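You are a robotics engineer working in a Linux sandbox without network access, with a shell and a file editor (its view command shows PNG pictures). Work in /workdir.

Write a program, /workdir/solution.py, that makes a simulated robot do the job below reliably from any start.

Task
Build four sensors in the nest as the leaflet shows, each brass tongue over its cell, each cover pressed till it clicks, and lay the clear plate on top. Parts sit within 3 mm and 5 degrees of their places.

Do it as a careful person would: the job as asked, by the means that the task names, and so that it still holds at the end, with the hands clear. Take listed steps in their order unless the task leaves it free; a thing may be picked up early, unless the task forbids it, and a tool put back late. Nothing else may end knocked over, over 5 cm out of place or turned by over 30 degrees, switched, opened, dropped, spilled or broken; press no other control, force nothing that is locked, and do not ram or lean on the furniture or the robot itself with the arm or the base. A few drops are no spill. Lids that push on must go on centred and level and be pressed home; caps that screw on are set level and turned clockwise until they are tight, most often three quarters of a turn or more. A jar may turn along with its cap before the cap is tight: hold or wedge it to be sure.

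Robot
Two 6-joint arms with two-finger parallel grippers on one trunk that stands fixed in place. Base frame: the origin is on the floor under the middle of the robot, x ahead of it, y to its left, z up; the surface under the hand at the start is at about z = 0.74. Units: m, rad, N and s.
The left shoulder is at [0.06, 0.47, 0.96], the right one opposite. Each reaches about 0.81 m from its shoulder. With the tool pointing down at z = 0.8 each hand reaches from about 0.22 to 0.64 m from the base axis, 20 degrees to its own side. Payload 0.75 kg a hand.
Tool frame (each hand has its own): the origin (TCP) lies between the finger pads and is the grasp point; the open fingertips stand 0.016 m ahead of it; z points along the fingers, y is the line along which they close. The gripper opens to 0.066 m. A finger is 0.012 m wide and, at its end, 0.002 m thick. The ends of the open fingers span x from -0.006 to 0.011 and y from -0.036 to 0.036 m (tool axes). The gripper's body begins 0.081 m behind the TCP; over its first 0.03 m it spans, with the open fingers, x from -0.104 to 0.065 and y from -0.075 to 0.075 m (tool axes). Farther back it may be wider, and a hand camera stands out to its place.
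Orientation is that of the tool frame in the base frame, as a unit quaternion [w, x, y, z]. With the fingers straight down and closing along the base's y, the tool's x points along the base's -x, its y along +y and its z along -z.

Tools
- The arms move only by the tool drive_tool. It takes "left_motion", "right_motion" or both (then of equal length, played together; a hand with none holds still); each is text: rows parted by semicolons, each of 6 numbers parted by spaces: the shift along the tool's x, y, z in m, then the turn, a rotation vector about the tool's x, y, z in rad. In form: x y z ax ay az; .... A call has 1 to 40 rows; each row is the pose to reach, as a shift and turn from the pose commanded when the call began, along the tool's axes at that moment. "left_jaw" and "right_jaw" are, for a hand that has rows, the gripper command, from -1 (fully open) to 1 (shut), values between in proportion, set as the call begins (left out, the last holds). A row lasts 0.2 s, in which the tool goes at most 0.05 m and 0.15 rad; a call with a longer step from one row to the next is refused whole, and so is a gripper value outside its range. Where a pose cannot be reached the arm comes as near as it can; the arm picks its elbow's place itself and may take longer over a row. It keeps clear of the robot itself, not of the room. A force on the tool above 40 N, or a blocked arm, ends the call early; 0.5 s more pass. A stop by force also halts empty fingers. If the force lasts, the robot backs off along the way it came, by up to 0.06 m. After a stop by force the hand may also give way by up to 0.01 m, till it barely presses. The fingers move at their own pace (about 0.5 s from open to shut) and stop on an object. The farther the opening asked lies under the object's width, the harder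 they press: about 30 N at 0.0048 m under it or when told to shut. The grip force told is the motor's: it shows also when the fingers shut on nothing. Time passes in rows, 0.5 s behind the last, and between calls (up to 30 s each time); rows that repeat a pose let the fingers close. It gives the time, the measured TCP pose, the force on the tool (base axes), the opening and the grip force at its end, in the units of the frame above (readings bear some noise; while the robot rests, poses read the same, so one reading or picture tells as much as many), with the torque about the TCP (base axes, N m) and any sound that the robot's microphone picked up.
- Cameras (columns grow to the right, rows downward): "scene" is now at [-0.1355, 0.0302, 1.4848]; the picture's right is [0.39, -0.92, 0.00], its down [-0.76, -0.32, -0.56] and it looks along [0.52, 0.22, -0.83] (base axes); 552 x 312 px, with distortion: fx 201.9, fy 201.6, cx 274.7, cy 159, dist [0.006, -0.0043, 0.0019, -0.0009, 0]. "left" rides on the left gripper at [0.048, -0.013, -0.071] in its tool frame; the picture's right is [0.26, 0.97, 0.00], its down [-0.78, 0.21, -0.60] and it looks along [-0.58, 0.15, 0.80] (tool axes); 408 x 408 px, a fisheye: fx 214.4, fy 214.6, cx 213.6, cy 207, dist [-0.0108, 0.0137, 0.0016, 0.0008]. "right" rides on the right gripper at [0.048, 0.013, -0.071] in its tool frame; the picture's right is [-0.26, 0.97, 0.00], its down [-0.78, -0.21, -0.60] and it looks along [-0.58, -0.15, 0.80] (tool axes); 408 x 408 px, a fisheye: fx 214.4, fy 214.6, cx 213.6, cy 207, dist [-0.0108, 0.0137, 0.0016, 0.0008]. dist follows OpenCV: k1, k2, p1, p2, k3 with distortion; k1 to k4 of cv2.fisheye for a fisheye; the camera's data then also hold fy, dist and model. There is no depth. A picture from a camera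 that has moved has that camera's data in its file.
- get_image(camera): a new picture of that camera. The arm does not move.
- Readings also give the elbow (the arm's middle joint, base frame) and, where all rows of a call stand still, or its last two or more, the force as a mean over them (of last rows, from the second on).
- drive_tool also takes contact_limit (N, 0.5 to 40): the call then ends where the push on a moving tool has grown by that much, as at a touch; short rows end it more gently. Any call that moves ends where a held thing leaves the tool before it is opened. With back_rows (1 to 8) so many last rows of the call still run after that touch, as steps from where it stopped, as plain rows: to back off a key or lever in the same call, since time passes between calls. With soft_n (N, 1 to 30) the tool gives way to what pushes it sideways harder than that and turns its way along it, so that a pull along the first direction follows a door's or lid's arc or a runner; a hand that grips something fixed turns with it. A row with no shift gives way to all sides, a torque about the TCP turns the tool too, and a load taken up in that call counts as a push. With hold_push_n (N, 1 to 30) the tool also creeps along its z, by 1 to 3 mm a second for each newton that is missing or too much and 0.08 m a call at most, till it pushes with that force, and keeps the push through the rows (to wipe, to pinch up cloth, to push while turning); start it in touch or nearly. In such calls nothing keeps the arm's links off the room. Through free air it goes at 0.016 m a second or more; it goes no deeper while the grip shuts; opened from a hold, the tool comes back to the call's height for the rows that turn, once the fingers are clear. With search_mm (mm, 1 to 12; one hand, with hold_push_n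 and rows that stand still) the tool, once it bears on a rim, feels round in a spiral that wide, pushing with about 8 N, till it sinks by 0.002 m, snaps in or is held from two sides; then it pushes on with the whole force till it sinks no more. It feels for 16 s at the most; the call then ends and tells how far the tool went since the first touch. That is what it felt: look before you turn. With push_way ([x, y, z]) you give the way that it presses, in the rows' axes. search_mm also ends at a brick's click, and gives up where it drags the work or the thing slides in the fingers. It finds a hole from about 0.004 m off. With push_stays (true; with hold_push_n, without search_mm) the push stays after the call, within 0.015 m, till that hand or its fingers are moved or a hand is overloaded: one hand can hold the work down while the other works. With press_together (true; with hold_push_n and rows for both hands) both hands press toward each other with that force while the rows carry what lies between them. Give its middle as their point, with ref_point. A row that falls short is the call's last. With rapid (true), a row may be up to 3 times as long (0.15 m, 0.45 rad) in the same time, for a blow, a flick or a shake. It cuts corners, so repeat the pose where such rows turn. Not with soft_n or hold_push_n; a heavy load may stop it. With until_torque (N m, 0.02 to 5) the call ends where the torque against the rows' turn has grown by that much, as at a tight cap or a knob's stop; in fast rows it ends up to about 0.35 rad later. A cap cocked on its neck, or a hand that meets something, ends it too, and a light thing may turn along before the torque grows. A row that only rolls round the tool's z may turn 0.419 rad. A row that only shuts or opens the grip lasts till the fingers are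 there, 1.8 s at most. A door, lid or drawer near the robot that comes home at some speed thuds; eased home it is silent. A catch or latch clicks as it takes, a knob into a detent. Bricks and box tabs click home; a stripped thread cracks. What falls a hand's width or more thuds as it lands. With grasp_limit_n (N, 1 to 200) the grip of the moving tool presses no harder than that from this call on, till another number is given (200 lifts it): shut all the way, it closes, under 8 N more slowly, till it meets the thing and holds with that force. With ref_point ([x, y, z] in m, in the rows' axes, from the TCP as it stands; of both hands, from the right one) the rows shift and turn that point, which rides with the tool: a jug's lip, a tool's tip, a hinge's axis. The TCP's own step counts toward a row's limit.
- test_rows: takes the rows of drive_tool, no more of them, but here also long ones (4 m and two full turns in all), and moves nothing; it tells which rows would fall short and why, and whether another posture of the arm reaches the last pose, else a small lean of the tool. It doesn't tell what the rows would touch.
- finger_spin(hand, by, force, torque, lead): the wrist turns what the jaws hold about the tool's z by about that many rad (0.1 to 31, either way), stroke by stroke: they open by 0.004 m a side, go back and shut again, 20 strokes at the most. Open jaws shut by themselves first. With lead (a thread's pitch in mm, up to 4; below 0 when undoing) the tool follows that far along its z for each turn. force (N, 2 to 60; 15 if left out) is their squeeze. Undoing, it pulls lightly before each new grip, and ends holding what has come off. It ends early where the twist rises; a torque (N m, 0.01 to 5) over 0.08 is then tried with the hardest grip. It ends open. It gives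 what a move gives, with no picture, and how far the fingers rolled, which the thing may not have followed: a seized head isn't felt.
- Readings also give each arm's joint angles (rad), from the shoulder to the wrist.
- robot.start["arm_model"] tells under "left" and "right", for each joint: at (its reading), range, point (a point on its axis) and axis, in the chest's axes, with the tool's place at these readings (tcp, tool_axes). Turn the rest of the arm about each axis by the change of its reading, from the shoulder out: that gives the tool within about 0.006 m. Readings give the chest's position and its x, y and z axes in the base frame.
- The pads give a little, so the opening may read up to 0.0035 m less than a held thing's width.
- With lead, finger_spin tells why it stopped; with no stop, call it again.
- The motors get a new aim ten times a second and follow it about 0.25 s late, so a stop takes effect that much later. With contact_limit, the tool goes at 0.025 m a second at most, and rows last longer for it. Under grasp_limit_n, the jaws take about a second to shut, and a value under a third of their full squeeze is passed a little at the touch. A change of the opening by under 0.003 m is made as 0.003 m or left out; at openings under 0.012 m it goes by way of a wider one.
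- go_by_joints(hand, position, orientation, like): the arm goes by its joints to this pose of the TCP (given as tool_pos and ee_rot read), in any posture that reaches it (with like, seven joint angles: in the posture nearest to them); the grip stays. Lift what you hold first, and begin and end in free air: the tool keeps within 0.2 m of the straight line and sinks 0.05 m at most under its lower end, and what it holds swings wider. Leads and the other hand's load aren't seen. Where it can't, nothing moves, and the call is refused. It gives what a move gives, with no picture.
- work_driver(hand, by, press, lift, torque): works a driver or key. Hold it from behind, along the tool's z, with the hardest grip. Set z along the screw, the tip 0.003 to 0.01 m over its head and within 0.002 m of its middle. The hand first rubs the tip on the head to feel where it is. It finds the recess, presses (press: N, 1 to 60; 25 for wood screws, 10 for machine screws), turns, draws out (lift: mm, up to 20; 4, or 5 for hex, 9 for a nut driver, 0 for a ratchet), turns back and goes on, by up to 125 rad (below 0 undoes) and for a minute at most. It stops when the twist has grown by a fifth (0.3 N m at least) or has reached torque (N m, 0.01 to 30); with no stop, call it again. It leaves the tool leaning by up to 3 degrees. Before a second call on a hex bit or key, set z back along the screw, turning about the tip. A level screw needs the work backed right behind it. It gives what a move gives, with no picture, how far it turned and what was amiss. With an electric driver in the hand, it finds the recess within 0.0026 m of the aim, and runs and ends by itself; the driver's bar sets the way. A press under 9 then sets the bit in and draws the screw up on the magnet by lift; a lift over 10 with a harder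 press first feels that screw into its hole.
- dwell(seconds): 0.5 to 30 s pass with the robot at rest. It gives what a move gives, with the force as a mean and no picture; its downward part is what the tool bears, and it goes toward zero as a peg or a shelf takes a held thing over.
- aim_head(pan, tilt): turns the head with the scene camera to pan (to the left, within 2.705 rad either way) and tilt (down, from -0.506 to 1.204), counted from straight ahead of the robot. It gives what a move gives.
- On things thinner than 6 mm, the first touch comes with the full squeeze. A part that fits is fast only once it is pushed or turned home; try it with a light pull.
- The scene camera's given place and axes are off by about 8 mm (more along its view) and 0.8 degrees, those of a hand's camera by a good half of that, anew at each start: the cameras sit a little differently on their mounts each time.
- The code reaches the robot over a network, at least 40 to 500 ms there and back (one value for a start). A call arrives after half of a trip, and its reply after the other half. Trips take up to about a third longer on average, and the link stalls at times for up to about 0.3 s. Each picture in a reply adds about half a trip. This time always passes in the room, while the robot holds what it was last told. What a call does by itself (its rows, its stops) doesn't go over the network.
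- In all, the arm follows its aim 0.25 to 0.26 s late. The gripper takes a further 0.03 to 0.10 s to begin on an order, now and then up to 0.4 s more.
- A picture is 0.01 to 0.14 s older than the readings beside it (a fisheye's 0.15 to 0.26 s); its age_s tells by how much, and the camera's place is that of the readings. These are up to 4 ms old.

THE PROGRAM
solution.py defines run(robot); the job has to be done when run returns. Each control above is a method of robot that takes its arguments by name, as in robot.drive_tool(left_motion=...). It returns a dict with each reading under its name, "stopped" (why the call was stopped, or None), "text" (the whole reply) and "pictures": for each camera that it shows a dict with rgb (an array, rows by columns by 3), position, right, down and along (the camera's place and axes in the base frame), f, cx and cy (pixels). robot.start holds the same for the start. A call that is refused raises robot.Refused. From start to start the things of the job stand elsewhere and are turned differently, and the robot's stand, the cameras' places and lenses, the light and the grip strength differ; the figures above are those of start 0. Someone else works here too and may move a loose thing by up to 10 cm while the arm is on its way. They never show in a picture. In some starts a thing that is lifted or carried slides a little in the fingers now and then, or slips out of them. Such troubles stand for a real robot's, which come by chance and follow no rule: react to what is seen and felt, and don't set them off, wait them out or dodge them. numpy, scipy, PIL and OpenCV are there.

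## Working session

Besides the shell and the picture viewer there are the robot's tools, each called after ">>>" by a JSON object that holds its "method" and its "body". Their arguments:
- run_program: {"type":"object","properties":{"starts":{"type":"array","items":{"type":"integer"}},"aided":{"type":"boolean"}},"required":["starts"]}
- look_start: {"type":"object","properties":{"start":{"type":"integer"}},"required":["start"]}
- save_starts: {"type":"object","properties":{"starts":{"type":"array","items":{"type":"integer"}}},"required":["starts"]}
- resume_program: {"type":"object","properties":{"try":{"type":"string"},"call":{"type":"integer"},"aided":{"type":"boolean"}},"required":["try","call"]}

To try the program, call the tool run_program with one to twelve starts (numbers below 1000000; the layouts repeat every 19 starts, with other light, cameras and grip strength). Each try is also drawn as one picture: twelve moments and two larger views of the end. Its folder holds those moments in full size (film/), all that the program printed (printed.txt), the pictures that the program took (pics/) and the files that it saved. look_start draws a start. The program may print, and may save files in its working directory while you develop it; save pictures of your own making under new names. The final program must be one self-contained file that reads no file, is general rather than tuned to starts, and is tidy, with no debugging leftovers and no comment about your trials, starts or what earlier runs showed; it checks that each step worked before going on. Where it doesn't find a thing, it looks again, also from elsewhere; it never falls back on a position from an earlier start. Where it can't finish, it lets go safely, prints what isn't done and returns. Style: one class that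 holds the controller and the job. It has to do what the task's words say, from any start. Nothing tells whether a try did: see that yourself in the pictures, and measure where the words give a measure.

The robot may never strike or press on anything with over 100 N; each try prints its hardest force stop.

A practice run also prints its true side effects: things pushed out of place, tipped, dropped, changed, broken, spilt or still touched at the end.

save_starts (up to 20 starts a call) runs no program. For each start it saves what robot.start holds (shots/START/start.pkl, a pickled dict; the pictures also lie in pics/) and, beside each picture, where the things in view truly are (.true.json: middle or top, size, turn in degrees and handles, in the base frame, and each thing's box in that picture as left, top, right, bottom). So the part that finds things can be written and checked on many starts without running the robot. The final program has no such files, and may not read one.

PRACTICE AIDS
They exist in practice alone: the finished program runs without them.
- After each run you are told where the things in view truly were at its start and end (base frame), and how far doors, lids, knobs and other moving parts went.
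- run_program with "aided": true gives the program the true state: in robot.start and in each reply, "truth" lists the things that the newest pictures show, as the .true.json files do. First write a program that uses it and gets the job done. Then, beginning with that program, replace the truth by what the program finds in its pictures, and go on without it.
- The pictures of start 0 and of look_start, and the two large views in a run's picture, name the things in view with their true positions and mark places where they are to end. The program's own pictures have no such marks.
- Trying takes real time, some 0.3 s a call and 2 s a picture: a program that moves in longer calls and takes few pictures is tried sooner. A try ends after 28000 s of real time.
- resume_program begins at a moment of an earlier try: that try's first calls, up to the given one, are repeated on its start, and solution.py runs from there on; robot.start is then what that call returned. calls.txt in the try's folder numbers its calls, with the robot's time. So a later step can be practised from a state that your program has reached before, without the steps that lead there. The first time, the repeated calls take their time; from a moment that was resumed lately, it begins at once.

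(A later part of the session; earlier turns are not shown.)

>>> {"method": "run_program", "body": {"starts": [0,1,2,3,4,6], "aided": true}}

```text
start 0: the program ran to its end; ended at 1484 s after 846 calls; force stops 0; side effects: none; picture: runs/017_start0/film.png
truly, at the start (base frame, m): sensor nest middle [0.457, 0.038, 0.779], turned -88.0 degrees; sensor shell middle [0.347, 0.238, 0.763], turned -92.0 degrees; button cell middle [0.437, -0.138, 0.761], turned -88.0 degrees; radio module middle [0.394, -0.13, 0.755], turned 93.0 degrees; sensor shell middle [0.322, 0.389, 0.763], turned 139.0 degrees; button cell middle [0.439, -0.196, 0.761], turned -88.0 degrees; radio module middle [0.298, 0.075, 0.755], turned -21.0 degrees; sensor shell middle [0.452, 0.243, 0.763], turned -86.0 degrees; button cell middle [0.44, -0.254, 0.761], turned -88.0 degrees; radio module middle [0.334, -0.077, 0.755], turned 4.0 degrees; sensor shell middle [0.447, 0.388, 0.763], turned 90.0 degrees; button cell middle [0.442, -0.312, 0.761], turned -88.0 degrees; radio module middle [0.461, -0.352, 0.755], turned -172.0 degrees; weight plate middle [0.56, 0.31, 0.776], turned -88.0 degrees; snap cover middle [0.513, -0.134, 0.757], turned -48.0 degrees; snap cover middle [0.516, -0.276, 0.757], turned -88.0 degrees
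truly, at the end (base frame, m): sensor nest middle [0.458, 0.037, 0.779], turned -88.0 degrees; sensor shell middle [0.407, -0.011, 0.777], turned 92.0 degrees; sensor shell middle [0.404, 0.083, 0.777], turned 92.0 degrees; sensor shell middle [0.513, -0.008, 0.777], turned -88.0 degrees; sensor shell middle [0.51, 0.085, 0.777], turned -88.0 degrees; weight plate middle [0.458, 0.038, 0.803], turned 91.0 degrees; snap cover middle [0.424, 0.084, 0.779], turned 91.0 degrees; snap cover middle [0.493, -0.008, 0.779], turned 92.0 degrees; snap cover middle [0.427, -0.01, 0.779], turned 92.0 degrees; snap cover middle [0.49, 0.085, 0.779], turned 92.0 degrees
Setback: the module does not sit right.
Setback: a module is not where it was.
Four sensors are built and the plate lies on top.
real 952 s cpu 84

start 1: the program ran to its end; ended at 1709 s after 747 calls; force stops 0; side effects: none; picture: runs/017_start1/film.png
truly, at the start (base frame, m): sensor nest middle [0.471, 0.002, 0.779], turned 175.0 degrees; sensor shell middle [0.341, 0.287, 0.763], turned -95.0 degrees; button cell middle [0.444, -0.118, 0.761], turned -90.0 degrees; radio module middle [0.303, -0.207, 0.758], turned -179.0 degrees; sensor shell middle [0.34, 0.397, 0.763], turned -148.0 degrees; button cell middle [0.444, -0.176, 0.761], turned -90.0 degrees; radio module middle [0.305, 0.085, 0.755], turned -52.0 degrees; sensor shell middle [0.375, 0.168, 0.763], turned -173.0 degrees; button cell middle [0.444, -0.234, 0.761], turned -90.0 degrees; radio module middle [0.319, -0.275, 0.755], turned 99.0 degrees; sensor shell middle [0.459, 0.276, 0.763], turned -80.0 degrees; button cell middle [0.443, -0.292, 0.761], turned -90.0 degrees; radio module middle [0.429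, -0.376, 0.744], turned 95.0 degrees; weight plate middle [0.581, 0.327, 0.776], turned -90.0 degrees; snap cover middle [0.496, -0.209, 0.757], turned -105.0 degrees; snap cover middle [0.521, -0.354, 0.753], turned -180.0 degrees
truly, at the end (base frame, m): sensor nest middle [0.471, 0.002, 0.779], turned 175.0 degrees; sensor shell middle [0.42, -0.048, 0.777], turned 175.0 degrees; sensor shell middle [0.514, -0.055, 0.777], turned 175.0 degrees; sensor shell middle [0.522, 0.051, 0.777], turned -5.0 degrees; sensor shell middle [0.428, 0.058, 0.777], turned -5.0 degrees; weight plate middle [0.471, 0.001, 0.803], turned -5.0 degrees; snap cover middle [0.52, 0.031, 0.779], turned 176.0 degrees; snap cover middle [0.422, -0.028, 0.779], turned -5.0 degrees; snap cover middle [0.515, -0.034, 0.779], turned 176.0 degrees; snap cover middle [0.426, 0.038, 0.779], turned 176.0 degrees
Setback: a shell is not where it was.
Setback: stopped in row 5 (left hand): the held thing left the tool.
Setback: the cell's seat is out of this grip's reach.
Four sensors are built and the plate lies on top.
real 983 s cpu 80

start 2: the program ran to its end; ended at 1449 s after 782 calls; force stops 0; side effects: none; picture: runs/017_start2/film.png
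truly, at the start (base frame, m): sensor nest middle [0.423, -0.016, 0.779], turned -90.0 degrees; sensor shell middle [0.313, 0.193, 0.763], turned -104.0 degrees; button cell middle [0.398, -0.191, 0.761], turned -90.0 degrees; radio module middle [0.327, -0.318, 0.755], turned -123.0 degrees; sensor shell middle [0.323, 0.336, 0.763], turned -108.0 degrees; button cell middle [0.398, -0.249, 0.761], turned -90.0 degrees; radio module middle [0.369, -0.421, 0.755], turned 46.0 degrees; sensor shell middle [0.419, 0.179, 0.763], turned 157.0 degrees; button cell middle [0.398, -0.307, 0.761], turned -90.0 degrees; radio module middle [0.282, -0.005, 0.755], turned 93.0 degrees; sensor shell middle [0.422, 0.301, 0.763], turned -85.0 degrees; button cell middle [0.398, -0.365, 0.761], turned -90.0 degrees; radio module middle [0.278, -0.374, 0.755], turned 152.0 degrees; weight plate middle [0.532, 0.255, 0.776], turned -90.0 degrees; snap cover middle [0.473, -0.22, 0.757], turned -90.0 degrees; snap cover middle [0.473, -0.33, 0.757], turned -90.0 degrees
truly, at the end (base frame, m): sensor nest middle [0.423, -0.016, 0.779], turned -90.0 degrees; sensor shell middle [0.369, -0.063, 0.777], turned 90.0 degrees; sensor shell middle [0.476, 0.031, 0.777], turned -90.0 degrees; sensor shell middle [0.369, 0.031, 0.777], turned 90.0 degrees; sensor shell middle [0.477, -0.062, 0.777], turned -90.0 degrees; weight plate middle [0.423, -0.016, 0.803], turned 90.0 degrees; snap cover middle [0.455, 0.031, 0.779], turned 91.0 degrees; snap cover middle [0.39, -0.063, 0.779], turned -90.0 degrees; snap cover middle [0.456, -0.062, 0.779], turned -90.0 degrees; snap cover middle [0.389, 0.031, 0.779], turned -90.0 degrees
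Setback: a module is not where it was.
Four sensors are built and the plate lies on top.
real 912 s cpu 80

start 3: the program ran to its end; ended at 1827 s after 790 calls; force stops 0; side effects: none; picture: runs/017_start3/film.png
truly, at the start (base frame, m): sensor nest middle [0.465, 0.04, 0.779], turned -90.0 degrees; sensor shell middle [0.331, 0.251, 0.763], turned -94.0 degrees; button cell middle [0.44, -0.135, 0.761], turned -90.0 degrees; radio module middle [0.542, -0.107, 0.755], turned 7.0 degrees; sensor shell middle [0.333, 0.35, 0.763], turned -171.0 degrees; button cell middle [0.44, -0.193, 0.761], turned -90.0 degrees; radio module middle [0.298, 0.097, 0.755], turned 138.0 degrees; sensor shell middle [0.465, 0.246, 0.763], turned -88.0 degrees; button cell middle [0.44, -0.251, 0.761], turned -90.0 degrees; radio module middle [0.342, -0.358, 0.755], turned -9.0 degrees; sensor shell middle [0.465, 0.357, 0.763], turned -85.0 degrees; button cell middle [0.44, -0.309, 0.761], turned -90.0 degrees; radio module middle [0.469, -0.368, 0.75], turned 23.0 degrees; weight plate middle [0.575, 0.31, 0.776], turned -90.0 degrees; snap cover middle [0.313, -0.031, 0.757], turned 176.0 degrees; snap cover middle [0.515, -0.275, 0.757], turned -90.0 degrees
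truly, at the end (base frame, m): sensor nest middle [0.465, 0.04, 0.779], turned -90.0 degrees; sensor shell middle [0.412, -0.007, 0.777], turned 90.0 degrees; sensor shell middle [0.411, 0.088, 0.777], turned 90.0 degrees; button cell middle [0.431, 0.07, 0.777], turned 153.0 degrees; sensor shell middle [0.518, -0.007, 0.777], turned -90.0 degrees; sensor shell middle [0.518, 0.087, 0.777], turned -90.0 degrees; radio module middle [0.431, 0.095, 0.779], turned 90.0 degrees; weight plate middle [0.575, 0.31, 0.776], turned -90.0 degrees; snap cover middle [0.498, 0.087, 0.779], turned 91.0 degrees; snap cover middle [0.432, -0.007, 0.779], turned -91.0 degrees; snap cover middle [0.61, -0.129, 0.757], turned 108.0 degrees; snap cover middle [0.498, -0.007, 0.779], turned -90.0 degrees
Setback: a module is not where it was.
Setback: stopped in row 27 (right hand): the held thing left the tool.
Stopping: no cover can be brought to its place.
Not done: cover in pocket 3, plate.
real 1026 s cpu 105

start 4: the program ran to its end; ended at 2942 s after 1487 calls; force stops 0; side effects: none; picture: runs/017_start4/film.png
truly, at the start (base frame, m): sensor nest middle [0.463, 0.036, 0.779], turned -90.0 degrees; sensor shell middle [0.306, -0.06, 0.768], turned -93.0 degrees; button cell middle [0.439, -0.139, 0.761], turned -90.0 degrees; radio module middle [0.591, -0.018, 0.755], turned -79.0 degrees; sensor shell middle [0.318, 0.333, 0.763], turned -177.0 degrees; button cell middle [0.44, -0.197, 0.761], turned -90.0 degrees; radio module middle [0.612, -0.169, 0.755], turned -13.0 degrees; sensor shell middle [0.462, 0.242, 0.763], turned -88.0 degrees; button cell middle [0.44, -0.255, 0.761], turned -90.0 degrees; radio module middle [0.312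, -0.275, 0.755], turned 79.0 degrees; sensor shell middle [0.447, 0.453, 0.759], turned 69.0 degrees; button cell middle [0.441, -0.313, 0.761], turned -90.0 degrees; radio module middle [0.37, -0.271, 0.755], turned -169.0 degrees; weight plate middle [0.571, 0.307, 0.776], turned -90.0 degrees; snap cover middle [0.515, -0.168, 0.757], turned -90.0 degrees; snap cover middle [0.516, -0.278, 0.757], turned -90.0 degrees
truly, at the end (base frame, m): sensor nest middle [0.465, 0.039, 0.779], turned -89.0 degrees; sensor shell middle [0.412, -0.008, 0.777], turned 91.0 degrees; button cell middle [0.498, 0.009, 0.777], turned -164.0 degrees; radio module middle [0.591, -0.018, 0.755], turned -79.0 degrees; sensor shell middle [0.411, 0.084, 0.777], turned 91.0 degrees; button cell middle [0.463, -0.015, 0.767], turned -27.0 degrees; radio module middle [0.613, -0.168, 0.755], turned -13.0 degrees; sensor shell middle [0.517, 0.086, 0.777], turned -89.0 degrees; sensor shell middle [0.518, -0.008, 0.777], turned -89.0 degrees; button cell middle [0.433, 0.067, 0.777], turned 2.0 degrees; radio module middle [0.339, -0.076, 0.755], turned -79.0 degrees; weight plate middle [0.571, 0.308, 0.776], turned -89.0 degrees; snap cover middle [0.433, -0.008, 0.779], turned -89.0 degrees; snap cover middle [0.516, -0.278, 0.757], turned -89.0 degrees; snap cover middle [0.462, -0.386, 0.746], turned 0.0 degrees; snap cover middle [0.586, -0.277, 0.757], turned -89.0 degrees
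Setback: the cell does not sit right.
Setback: the grip on a cell missed.
Setback: the cell does not go in.
Setback: the cell does not go in.
Setback: the cell does not go in.
Setback: the cell does not go in.
Setback: the cell does not go in.
Setback: the cell does not go in.
Setback: the cell does not sit right.
Setback: the cell does not go in.
Setback: the module does not go in.
Setback: the module does not go in.
Setback: the cover needs another grip.
Stopping: no cell can be brought to its place.
Not done: cell in pocket 4, module in pocket 2, module in pocket 3, module in pocket 4, cover in pocket 2, cover in pocket 3, cover in pocket 4, plate.
real 1972 s cpu 161

start 6: the program ran to its end; ended at 1828 s after 867 calls; force stops 1, the hardest at 40 N; side effects: none; picture: runs/017_start6/film.png
truly, at the start (base frame, m): sensor nest middle [0.515, 0.04, 0.779], turned -90.0 degrees; sensor shell middle [0.396, 0.238, 0.763], turned -72.0 degrees; button cell middle [0.49, -0.135, 0.761], turned -90.0 degrees; radio module middle [0.349, -0.316, 0.755], turned -38.0 degrees; sensor shell middle [0.376, 0.434, 0.766], turned -170.0 degrees; button cell middle [0.49, -0.193, 0.761], turned -90.0 degrees; radio module middle [0.355, 0.13, 0.755], turned 7.0 degrees; sensor shell middle [0.515, 0.246, 0.763], turned -88.0 degrees; button cell middle [0.49, -0.251, 0.761], turned -90.0 degrees; radio module middle [0.378, -0.209, 0.755], turned -115.0 degrees; sensor shell middle [0.515, 0.406, 0.763], turned -137.0 degrees; button cell middle [0.49, -0.309, 0.761], turned -90.0 degrees; radio module middle [0.441, -0.291, 0.755], turned 31.0 degrees; weight plate middle [0.625, 0.31, 0.776], turned -90.0 degrees; snap cover middle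 [0.555, -0.134, 0.757], turned -54.0 degrees; snap cover middle [0.565, -0.275, 0.757], turned -90.0 degrees
truly, at the end (base frame, m): sensor nest middle [0.523, 0.043, 0.779], turned -89.0 degrees; sensor shell middle [0.469, 0.089, 0.777], turned 91.0 degrees; button cell middle [0.557, 0.015, 0.777], turned -19.0 degrees; radio module middle [0.35, -0.316, 0.755], turned -38.0 degrees; sensor shell middle [0.575, 0.091, 0.777], turned -89.0 degrees; button cell middle [0.49, 0.072, 0.777], turned -95.0 degrees; sensor shell middle [0.47, -0.004, 0.777], turned 91.0 degrees; radio module middle [0.555, 0.083, 0.779], turned -89.0 degrees; sensor shell middle [0.578, -0.002, 0.777], turned -89.0 degrees; button cell middle [0.554, 0.108, 0.777], turned 3.0 degrees; radio module middle [0.489, 0.097, 0.779], turned 91.0 degrees; weight plate middle [0.626, 0.31, 0.776], turned -90.0 degrees; snap cover middle [0.556, -0.134, 0.757], turned -54.0 degrees; snap cover middle [0.491, -0.004, 0.779], turned 92.0 degrees; snap cover middle [0.648, -0.148, 0.757], turned 20.0 degrees; snap cover middle [0.636, -0.275, 0.757], turned -90.0 degrees
Setback: the nest is not where it was.
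Setback: the cell needs another grip.
Setback: stopped in row 1 (right hand): the force on the tool passed its limit at 40 N (the readings are from after the stop).
Stopping: no module can be brought to its place.
Not done: module in pocket 3, cover in pocket 2, cover in pocket 3, cover in pocket 4, plate.
real 1145 s cpu 112
```

```bash
cd /workdir && for s in 0 1 2; do echo "== $s"; grep -E "calib|mount|FOUND|PLAN|MISHAP|SEEK|RESURV|TEXT" runs/017_start$s/log.txt | cut -c1-150; done
```

```text
== 0
  16 mount left score 0.74 [ 0.4 -1.2  2.0 -3.8 -2.0  0.1]
  31 mount right score 0.72 [-8.1 -3.9  0.6 -1.6 -7.8 -0.6]
  53 calib rms 0.74 [8 7] nest [459.2  31.5 766.1] 90.4
  53 FOUND plate [567.5 301.9 758.3] yaw 90 slope 0
  53 FOUND shell [342.6 400.1 750.4] yaw 137 slope 0
  53 FOUND shell [437.9 238.2 750.8] yaw -87 slope 0
  53 FOUND shell [476.6 381.7 749.7] yaw 88 slope 0
  53 FOUND shell [331.0 235.9 750.9] yaw -93 slope 0
  53 FOUND cover [ 510.9 -282.6  752.1] yaw 90 slope 0
  53 FOUND cover [ 512.2 -141.1  751.4] yaw 130 slope 0
  53 FOUND cover [ 582.7 -281.4  751.3] yaw 90 slope 1
  53 FOUND cover [ 337.7 -192.6  749.9] yaw 87 slope 0
  53 FOUND module [ 391.9 -128.5  750.3] yaw 91 slope 0
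  53 FOUND module [ 448.2 -358.1  751.5] yaw -173 slope 0
  53 FOUND module [306.8  69.9 752.2] yaw -22 slope 0
  53 FOUND module [340.0 -80.8 752.1] yaw 3 slope 0
  53 FOUND cell [ 436.5 -317.8  759.8] yaw 0 slope 0
  53 FOUND cell [ 435.6 -260.0  760.1] yaw 0 slope 0
  53 FOUND cell [ 434.8 -143.8  761.6] yaw 0 slope 0
  53 FOUND cell [ 435.3 -201.8  760.7] yaw 0 slope 0
  53 PLAN shell 1 left    lean -4 cost 0.3 [342.6 400.1 750.4] slope 0
 109 PLAN shell 3 left    lean -4 cost 0.5 [476.6 381.7 749.7] slope 0
 137 PLAN shell 0 left    lean -9 cost 0.6 [331.0 235.9 750.9] slope 0
 163 PLAN shell 2 left    lean -24 cost 1.0 [437.9 238.2 750.8] slope 0
 187 PLAN cell 0 right    lean 0 cost 0.1 [ 435.6 -260.0  760.1] slope 0
 218 PLAN module 0 right    lean -9 cost 0.2 [ 448.2 -358.1  751.5] slope 0
 294 MISHAP the module does not sit right gaps [65.9 65.9]
 294 PLAN module 0 left    lean 10 cost 0.4 [429.3  -1.7 777.6] slope 8
 367 PLAN cover 0 right    lean 0 cost 0.4 [ 337.7 -192.6  749.9] slope 0
 409 TEXT heard: snap
 411 PLAN cell 2 right    lean -24 cost 0.5 [ 435.3 -201.8  760.7] slope 0
 439 PLAN cell 1 right    lean -24 cost 0.5 [ 436.5 -317.8  759.8] slope 0
 488 PLAN cell 3 right relay   lean -9 cost 5.6 [ 434.8 -143.8  761.6] slope 0
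 507 PLAN cell 3 left    lean -29 cost 0.8 [ 340.3 -130.1  752.1] slope 0
 537 PLAN module 1 left    lean -9 cost 0.2 [306.8  69.9 752.2] slope 0
 575 PLAN module 2 right    lean -19 cost 0.3 [ 391.9 -128.5  750.3] slope 0
 604 PLAN module 3 left    lean -29 cost 1.0 [340.0 -80.8 752.1] slope 0
 611 MISHAP a module is not where it was gaps [32.8 65.9]
 611 SEEK module [340.0 -80.8 752.1]
 622 FOUND module [341.0 -82.0 750.0] yaw 2 slope 0
 622 PLAN module 3 right relay   lean -14 cost 6.1 [341.0 -82.0 750.0] slope 0
 642 PLAN module 3 left    lean -9 cost 0.2 [339.9  70.0 752.1] slope 0
 671 PLAN cover 2 right    lean -19 cost 0.6 [ 510.9 -282.6  752.1] slope 0
 709 TEXT heard: snap
 711 PLAN cover 1 right    lean -24 cost 0.9 [ 512.2 -141.1  751.4] slope 0
 752 TEXT heard: snap
 754 PLAN cover 3 right relay   lean -4 cost 6.1 [ 582.7 -281.4  751.3] slope 1
 775 PLAN cover 3 left    lean -24 cost 1.1 [ 359.7 -130.4  752.1] slope 0
 816 TEXT heard: snap
 818 PLAN plate 0 left    lean -14 cost 0.1 [567.5 301.9 758.3] slope 0
== 1
  16 mount left score 0.81 [ 3.1  1.1 -5.4  0.7  5.1 -1.0]
  31 mount right score 0.77 [-2.0  5.3 -8.5  0.2  3.6  3.2]
  53 calib rms 0.72 [8 8] nest [481.8   8.0 762.5] 176.0
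  53 FOUND plate [588.3 333.7 755.4] yaw 90 slope 0
  53 FOUND shell [447.0 279.6 748.2] yaw -79 slope 0
  53 FOUND shell [333.9 418.9 748.4] yaw -147 slope 0
  53 FOUND shell [380.8 193.2 748.3] yaw -172 slope 0
  53 FOUND shell [328.0 294.2 749.8] yaw -93 slope 0
  53 FOUND cover [ 509.6 -204.6  747.3] yaw 75 slope 1
  53 FOUND cover [ 398.4 -304.1  748.0] yaw 83 slope 1
  53 FOUND cover [ 604.6 -251.7  748.3] yaw 90 slope 1
  53 FOUND cover [ 537.0 -344.9  744.8] yaw 1 slope 24
  53 FOUND module [ 442.9 -364.7  738.7] yaw 95 slope 0
  53 FOUND module [319.9  83.3 750.0] yaw -51 slope 0
  53 FOUND module [ 331.1 -262.8  750.2] yaw 99 slope 0
  53 FOUND module [ 315.6 -202.1  748.4] yaw -178 slope 56
  53 FOUND cell [ 457.4 -286.6  757.2] yaw 0 slope 0
  53 FOUND cell [ 457.1 -229.0  757.2] yaw 0 slope 0
  53 FOUND cell [ 456.3 -170.8  757.1] yaw -2 slope 0
  53 FOUND cell [ 456.2 -114.4  753.5] yaw 0 slope 0
  53 PLAN shell 3 left    lean -4 cost 0.5 [447.0 279.6 748.2] slope 0
  56 MISHAP a shell is not where it was gaps [44.0 66.1]
  56 SEEK shell [447.0 279.6 748.2]
  65 FOUND shell [470.1 364.7 747.9] yaw -66 slope 0
  65 PLAN shell 3 left    lean -4 cost 0.5 [470.1 364.7 747.9] slope 0
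 101 PLAN shell 1 left    lean -14 cost 0.6 [328.0 294.2 749.8] slope 0
 126 PLAN shell 2 left    lean -19 cost 0.8 [333.9 418.9 748.4] slope 0
 138 TEXT stopped in row 5 (left hand): the held thing left the tool; the commanded pose is now the measured one
 138 MISHAP stopped in row 5 (left hand): the held thing left the tool gaps [ 0.0 66.1]
 140 SEEK shell [356.2 432.3 788.8]
 148 FOUND shell [333.9 419.4 748.8] yaw -147 slope 0
 148 PLAN shell 2 left    lean -19 cost 0.8 [380.8 193.2 748.3] slope 0
 173 PLAN shell 0 left relay   lean -19 cost 8.0 [333.9 419.4 748.8] slope 0
 192 PLAN shell 0 right    lean -24 cost 0.9 [ 370.9 -121.1  748.5] slope 0
 220 PLAN cell 0 right    lean -34 cost 0.9 [ 457.4 -286.6  757.2] slope 0
 247 PLAN module 0 right    lean -24 cost 0.5 [ 331.1 -262.8  750.2] slope 0
 274 PLAN cover 0 right    lean -24 cost 0.8 [ 398.4 -304.1  748.0] slope 1
 311 TEXT heard: snap
 313 PLAN cell 1 right    lean -9 cost 0.1 [ 457.1 -229.0  757.2] slope 0
 347 PLAN cell 3 right    lean -19 cost 0.4 [ 456.3 -170.8  757.1] slope 0
 375 PLAN cell 2 right    lean -39 cost 1.5 [ 456.2 -114.4  753.5] slope 0
 391 MISHAP the cell's seat is out of this grip's reach gaps [65.8 23.0]
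 398 PLAN cell 2 left    lean -34 cost 1.2 [ 389.6 -129.5  748.5] slope 0
 429 PLAN module 1 right    lean -9 cost 0.1 [ 442.9 -364.7  738.7] slope 0
 467 PLAN module 3 left    lean 5 cost 0.2 [319.9  83.3 750.0] slope 0
 494 PLAN module 2 right relay   lean -19 cost 6.2 [ 315.6 -202.1  748.4] slope 56
 517 PLAN module 2 left    lean -34 cost 1.2 [ 379.1 -129.5  748.5] slope 0
 552 PLAN cover 1 right    lean -9 cost 0.3 [ 537.0 -344.9  744.8] slope 24
 595 TEXT heard: snap
 597 PLAN cover 3 right    lean -29 cost 1.2 [ 604.6 -251.7  748.3] slope 1
 643 TEXT heard: snap
 645 PLAN cover 2 right relay   lean -4 cost 6.3 [ 509.6 -204.6  747.3] slope 1
 665 PLAN cover 2 left    lean -24 cost 2.2 [ 386.7 -129.6  748.5] slope 0
 716 TEXT heard: snap
 718 PLAN plate 0 left    lean -24 cost 0.5 [588.3 333.7 755.4] slope 0
== 2
  16 mount left score 0.82 [  3.2   3.7 -10.2  -7.1   2.9  -7.7]
  31 mount right score 0.78 [ -5.8  -3.0   3.0 -10.8   1.5   1.6]
  53 calib rms 0.57 [7 7] nest [422.3 -20.4 763.9] -90.2
  53 FOUND plate [534.9 248.2 757.6] yaw 89 slope 0
  53 FOUND shell [404.5 295.4 750.5] yaw -85 slope 0
  53 FOUND shell [428.3 193.8 750.0] yaw 156 slope 0
  53 FOUND shell [294.2 193.7 750.3] yaw -104 slope 0
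  53 FOUND shell [307.2 337.0 750.5] yaw -108 slope 0
  53 FOUND cover [ 470.9 -226.9  747.6] yaw 89 slope 0
  53 FOUND cover [ 471.5 -337.4  747.3] yaw 89 slope 0
  53 FOUND cover [ 563.0 -201.6  747.8] yaw 80 slope 0
  53 FOUND cover [ 541.4 -336.1  747.2] yaw 89 slope 0
  53 FOUND module [ 265.9 -374.0  749.4] yaw 152 slope 0
  53 FOUND module [278.7  -1.8 747.6] yaw 94 slope 0
  53 FOUND module [ 369.7 -420.5  748.3] yaw 45 slope 0
  53 FOUND module [ 320.0 -328.8  750.9] yaw -123 slope 0
  53 FOUND cell [ 394.5 -369.2  757.7] yaw -1 slope 0
  53 FOUND cell [ 396.1 -195.6  759.3] yaw 1 slope 0
  53 FOUND cell [ 395.8 -253.1  759.2] yaw 1 slope 0
  53 FOUND cell [ 395.2 -312.0  756.3] yaw -1 slope 0
  53 PLAN shell 2 left    lean 0 cost 0.4 [428.3 193.8 750.0] slope 0
  85 PLAN shell 0 left    lean -9 cost 0.5 [307.2 337.0 750.5] slope 0
 115 PLAN shell 3 left    lean -14 cost 0.8 [294.2 193.7 750.3] slope 0
 139 PLAN shell 1 left    lean -29 cost 1.1 [404.5 295.4 750.5] slope 0
 175 PLAN cell 0 right    lean -29 cost 0.7 [ 395.8 -253.1  759.2] slope 0
 203 PLAN module 0 left    lean -14 cost 0.3 [278.7  -1.8 747.6] slope 0
 232 PLAN cover 0 right    lean -19 cost 0.6 [ 470.9 -226.9  747.6] slope 0
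 271 TEXT heard: snap
 273 PLAN cell 3 right    lean -9 cost 0.0 [ 394.5 -369.2  757.7] slope 0
 353 PLAN cell 2 right    lean -9 cost 0.1 [ 395.2 -312.0  756.3] slope 0
 395 PLAN cell 1 right    lean -9 cost 0.2 [ 396.1 -195.6  759.3] slope 0
 480 PLAN module 3 right    lean -9 cost 0.0 [ 369.7 -420.5  748.3] slope 0
 483 MISHAP a module is not where it was gaps [65.9 33.1]
 483 SEEK module [ 369.7 -420.5  748.3]
 492 FOUND module [ 371.2 -422.5  743.2] yaw 39 slope 37
 492 PLAN module 1 right    lean -4 cost 0.0 [ 320.0 -328.8  750.9] slope 0
 521 PLAN module 3 right    lean -14 cost 0.2 [ 265.9 -374.0  749.4] slope 0
 569 PLAN module 2 right relay rough  lean -4 cost 8.1 [ 371.2 -422.5  743.2] slope 37
 590 PLAN module 2 right    lean -14 cost 0.4 [ 320.5 -349.5  749.9] slope 0
 630 PLAN cover 3 right    lean -4 cost 0.2 [ 471.5 -337.4  747.3] slope 0
 667 TEXT heard: snap
 669 PLAN cover 1 right    lean -4 cost 0.2 [ 563.0 -201.6  747.8] slope 0
 709 TEXT heard: snap
 711 PLAN cover 2 right    lean 5 cost 0.5 [ 541.4 -336.1  747.2] slope 0
 751 TEXT heard: snap
 753 PLAN plate 0 left    lean -19 cost 0.3 [534.9 248.2 757.6] slope 0
```

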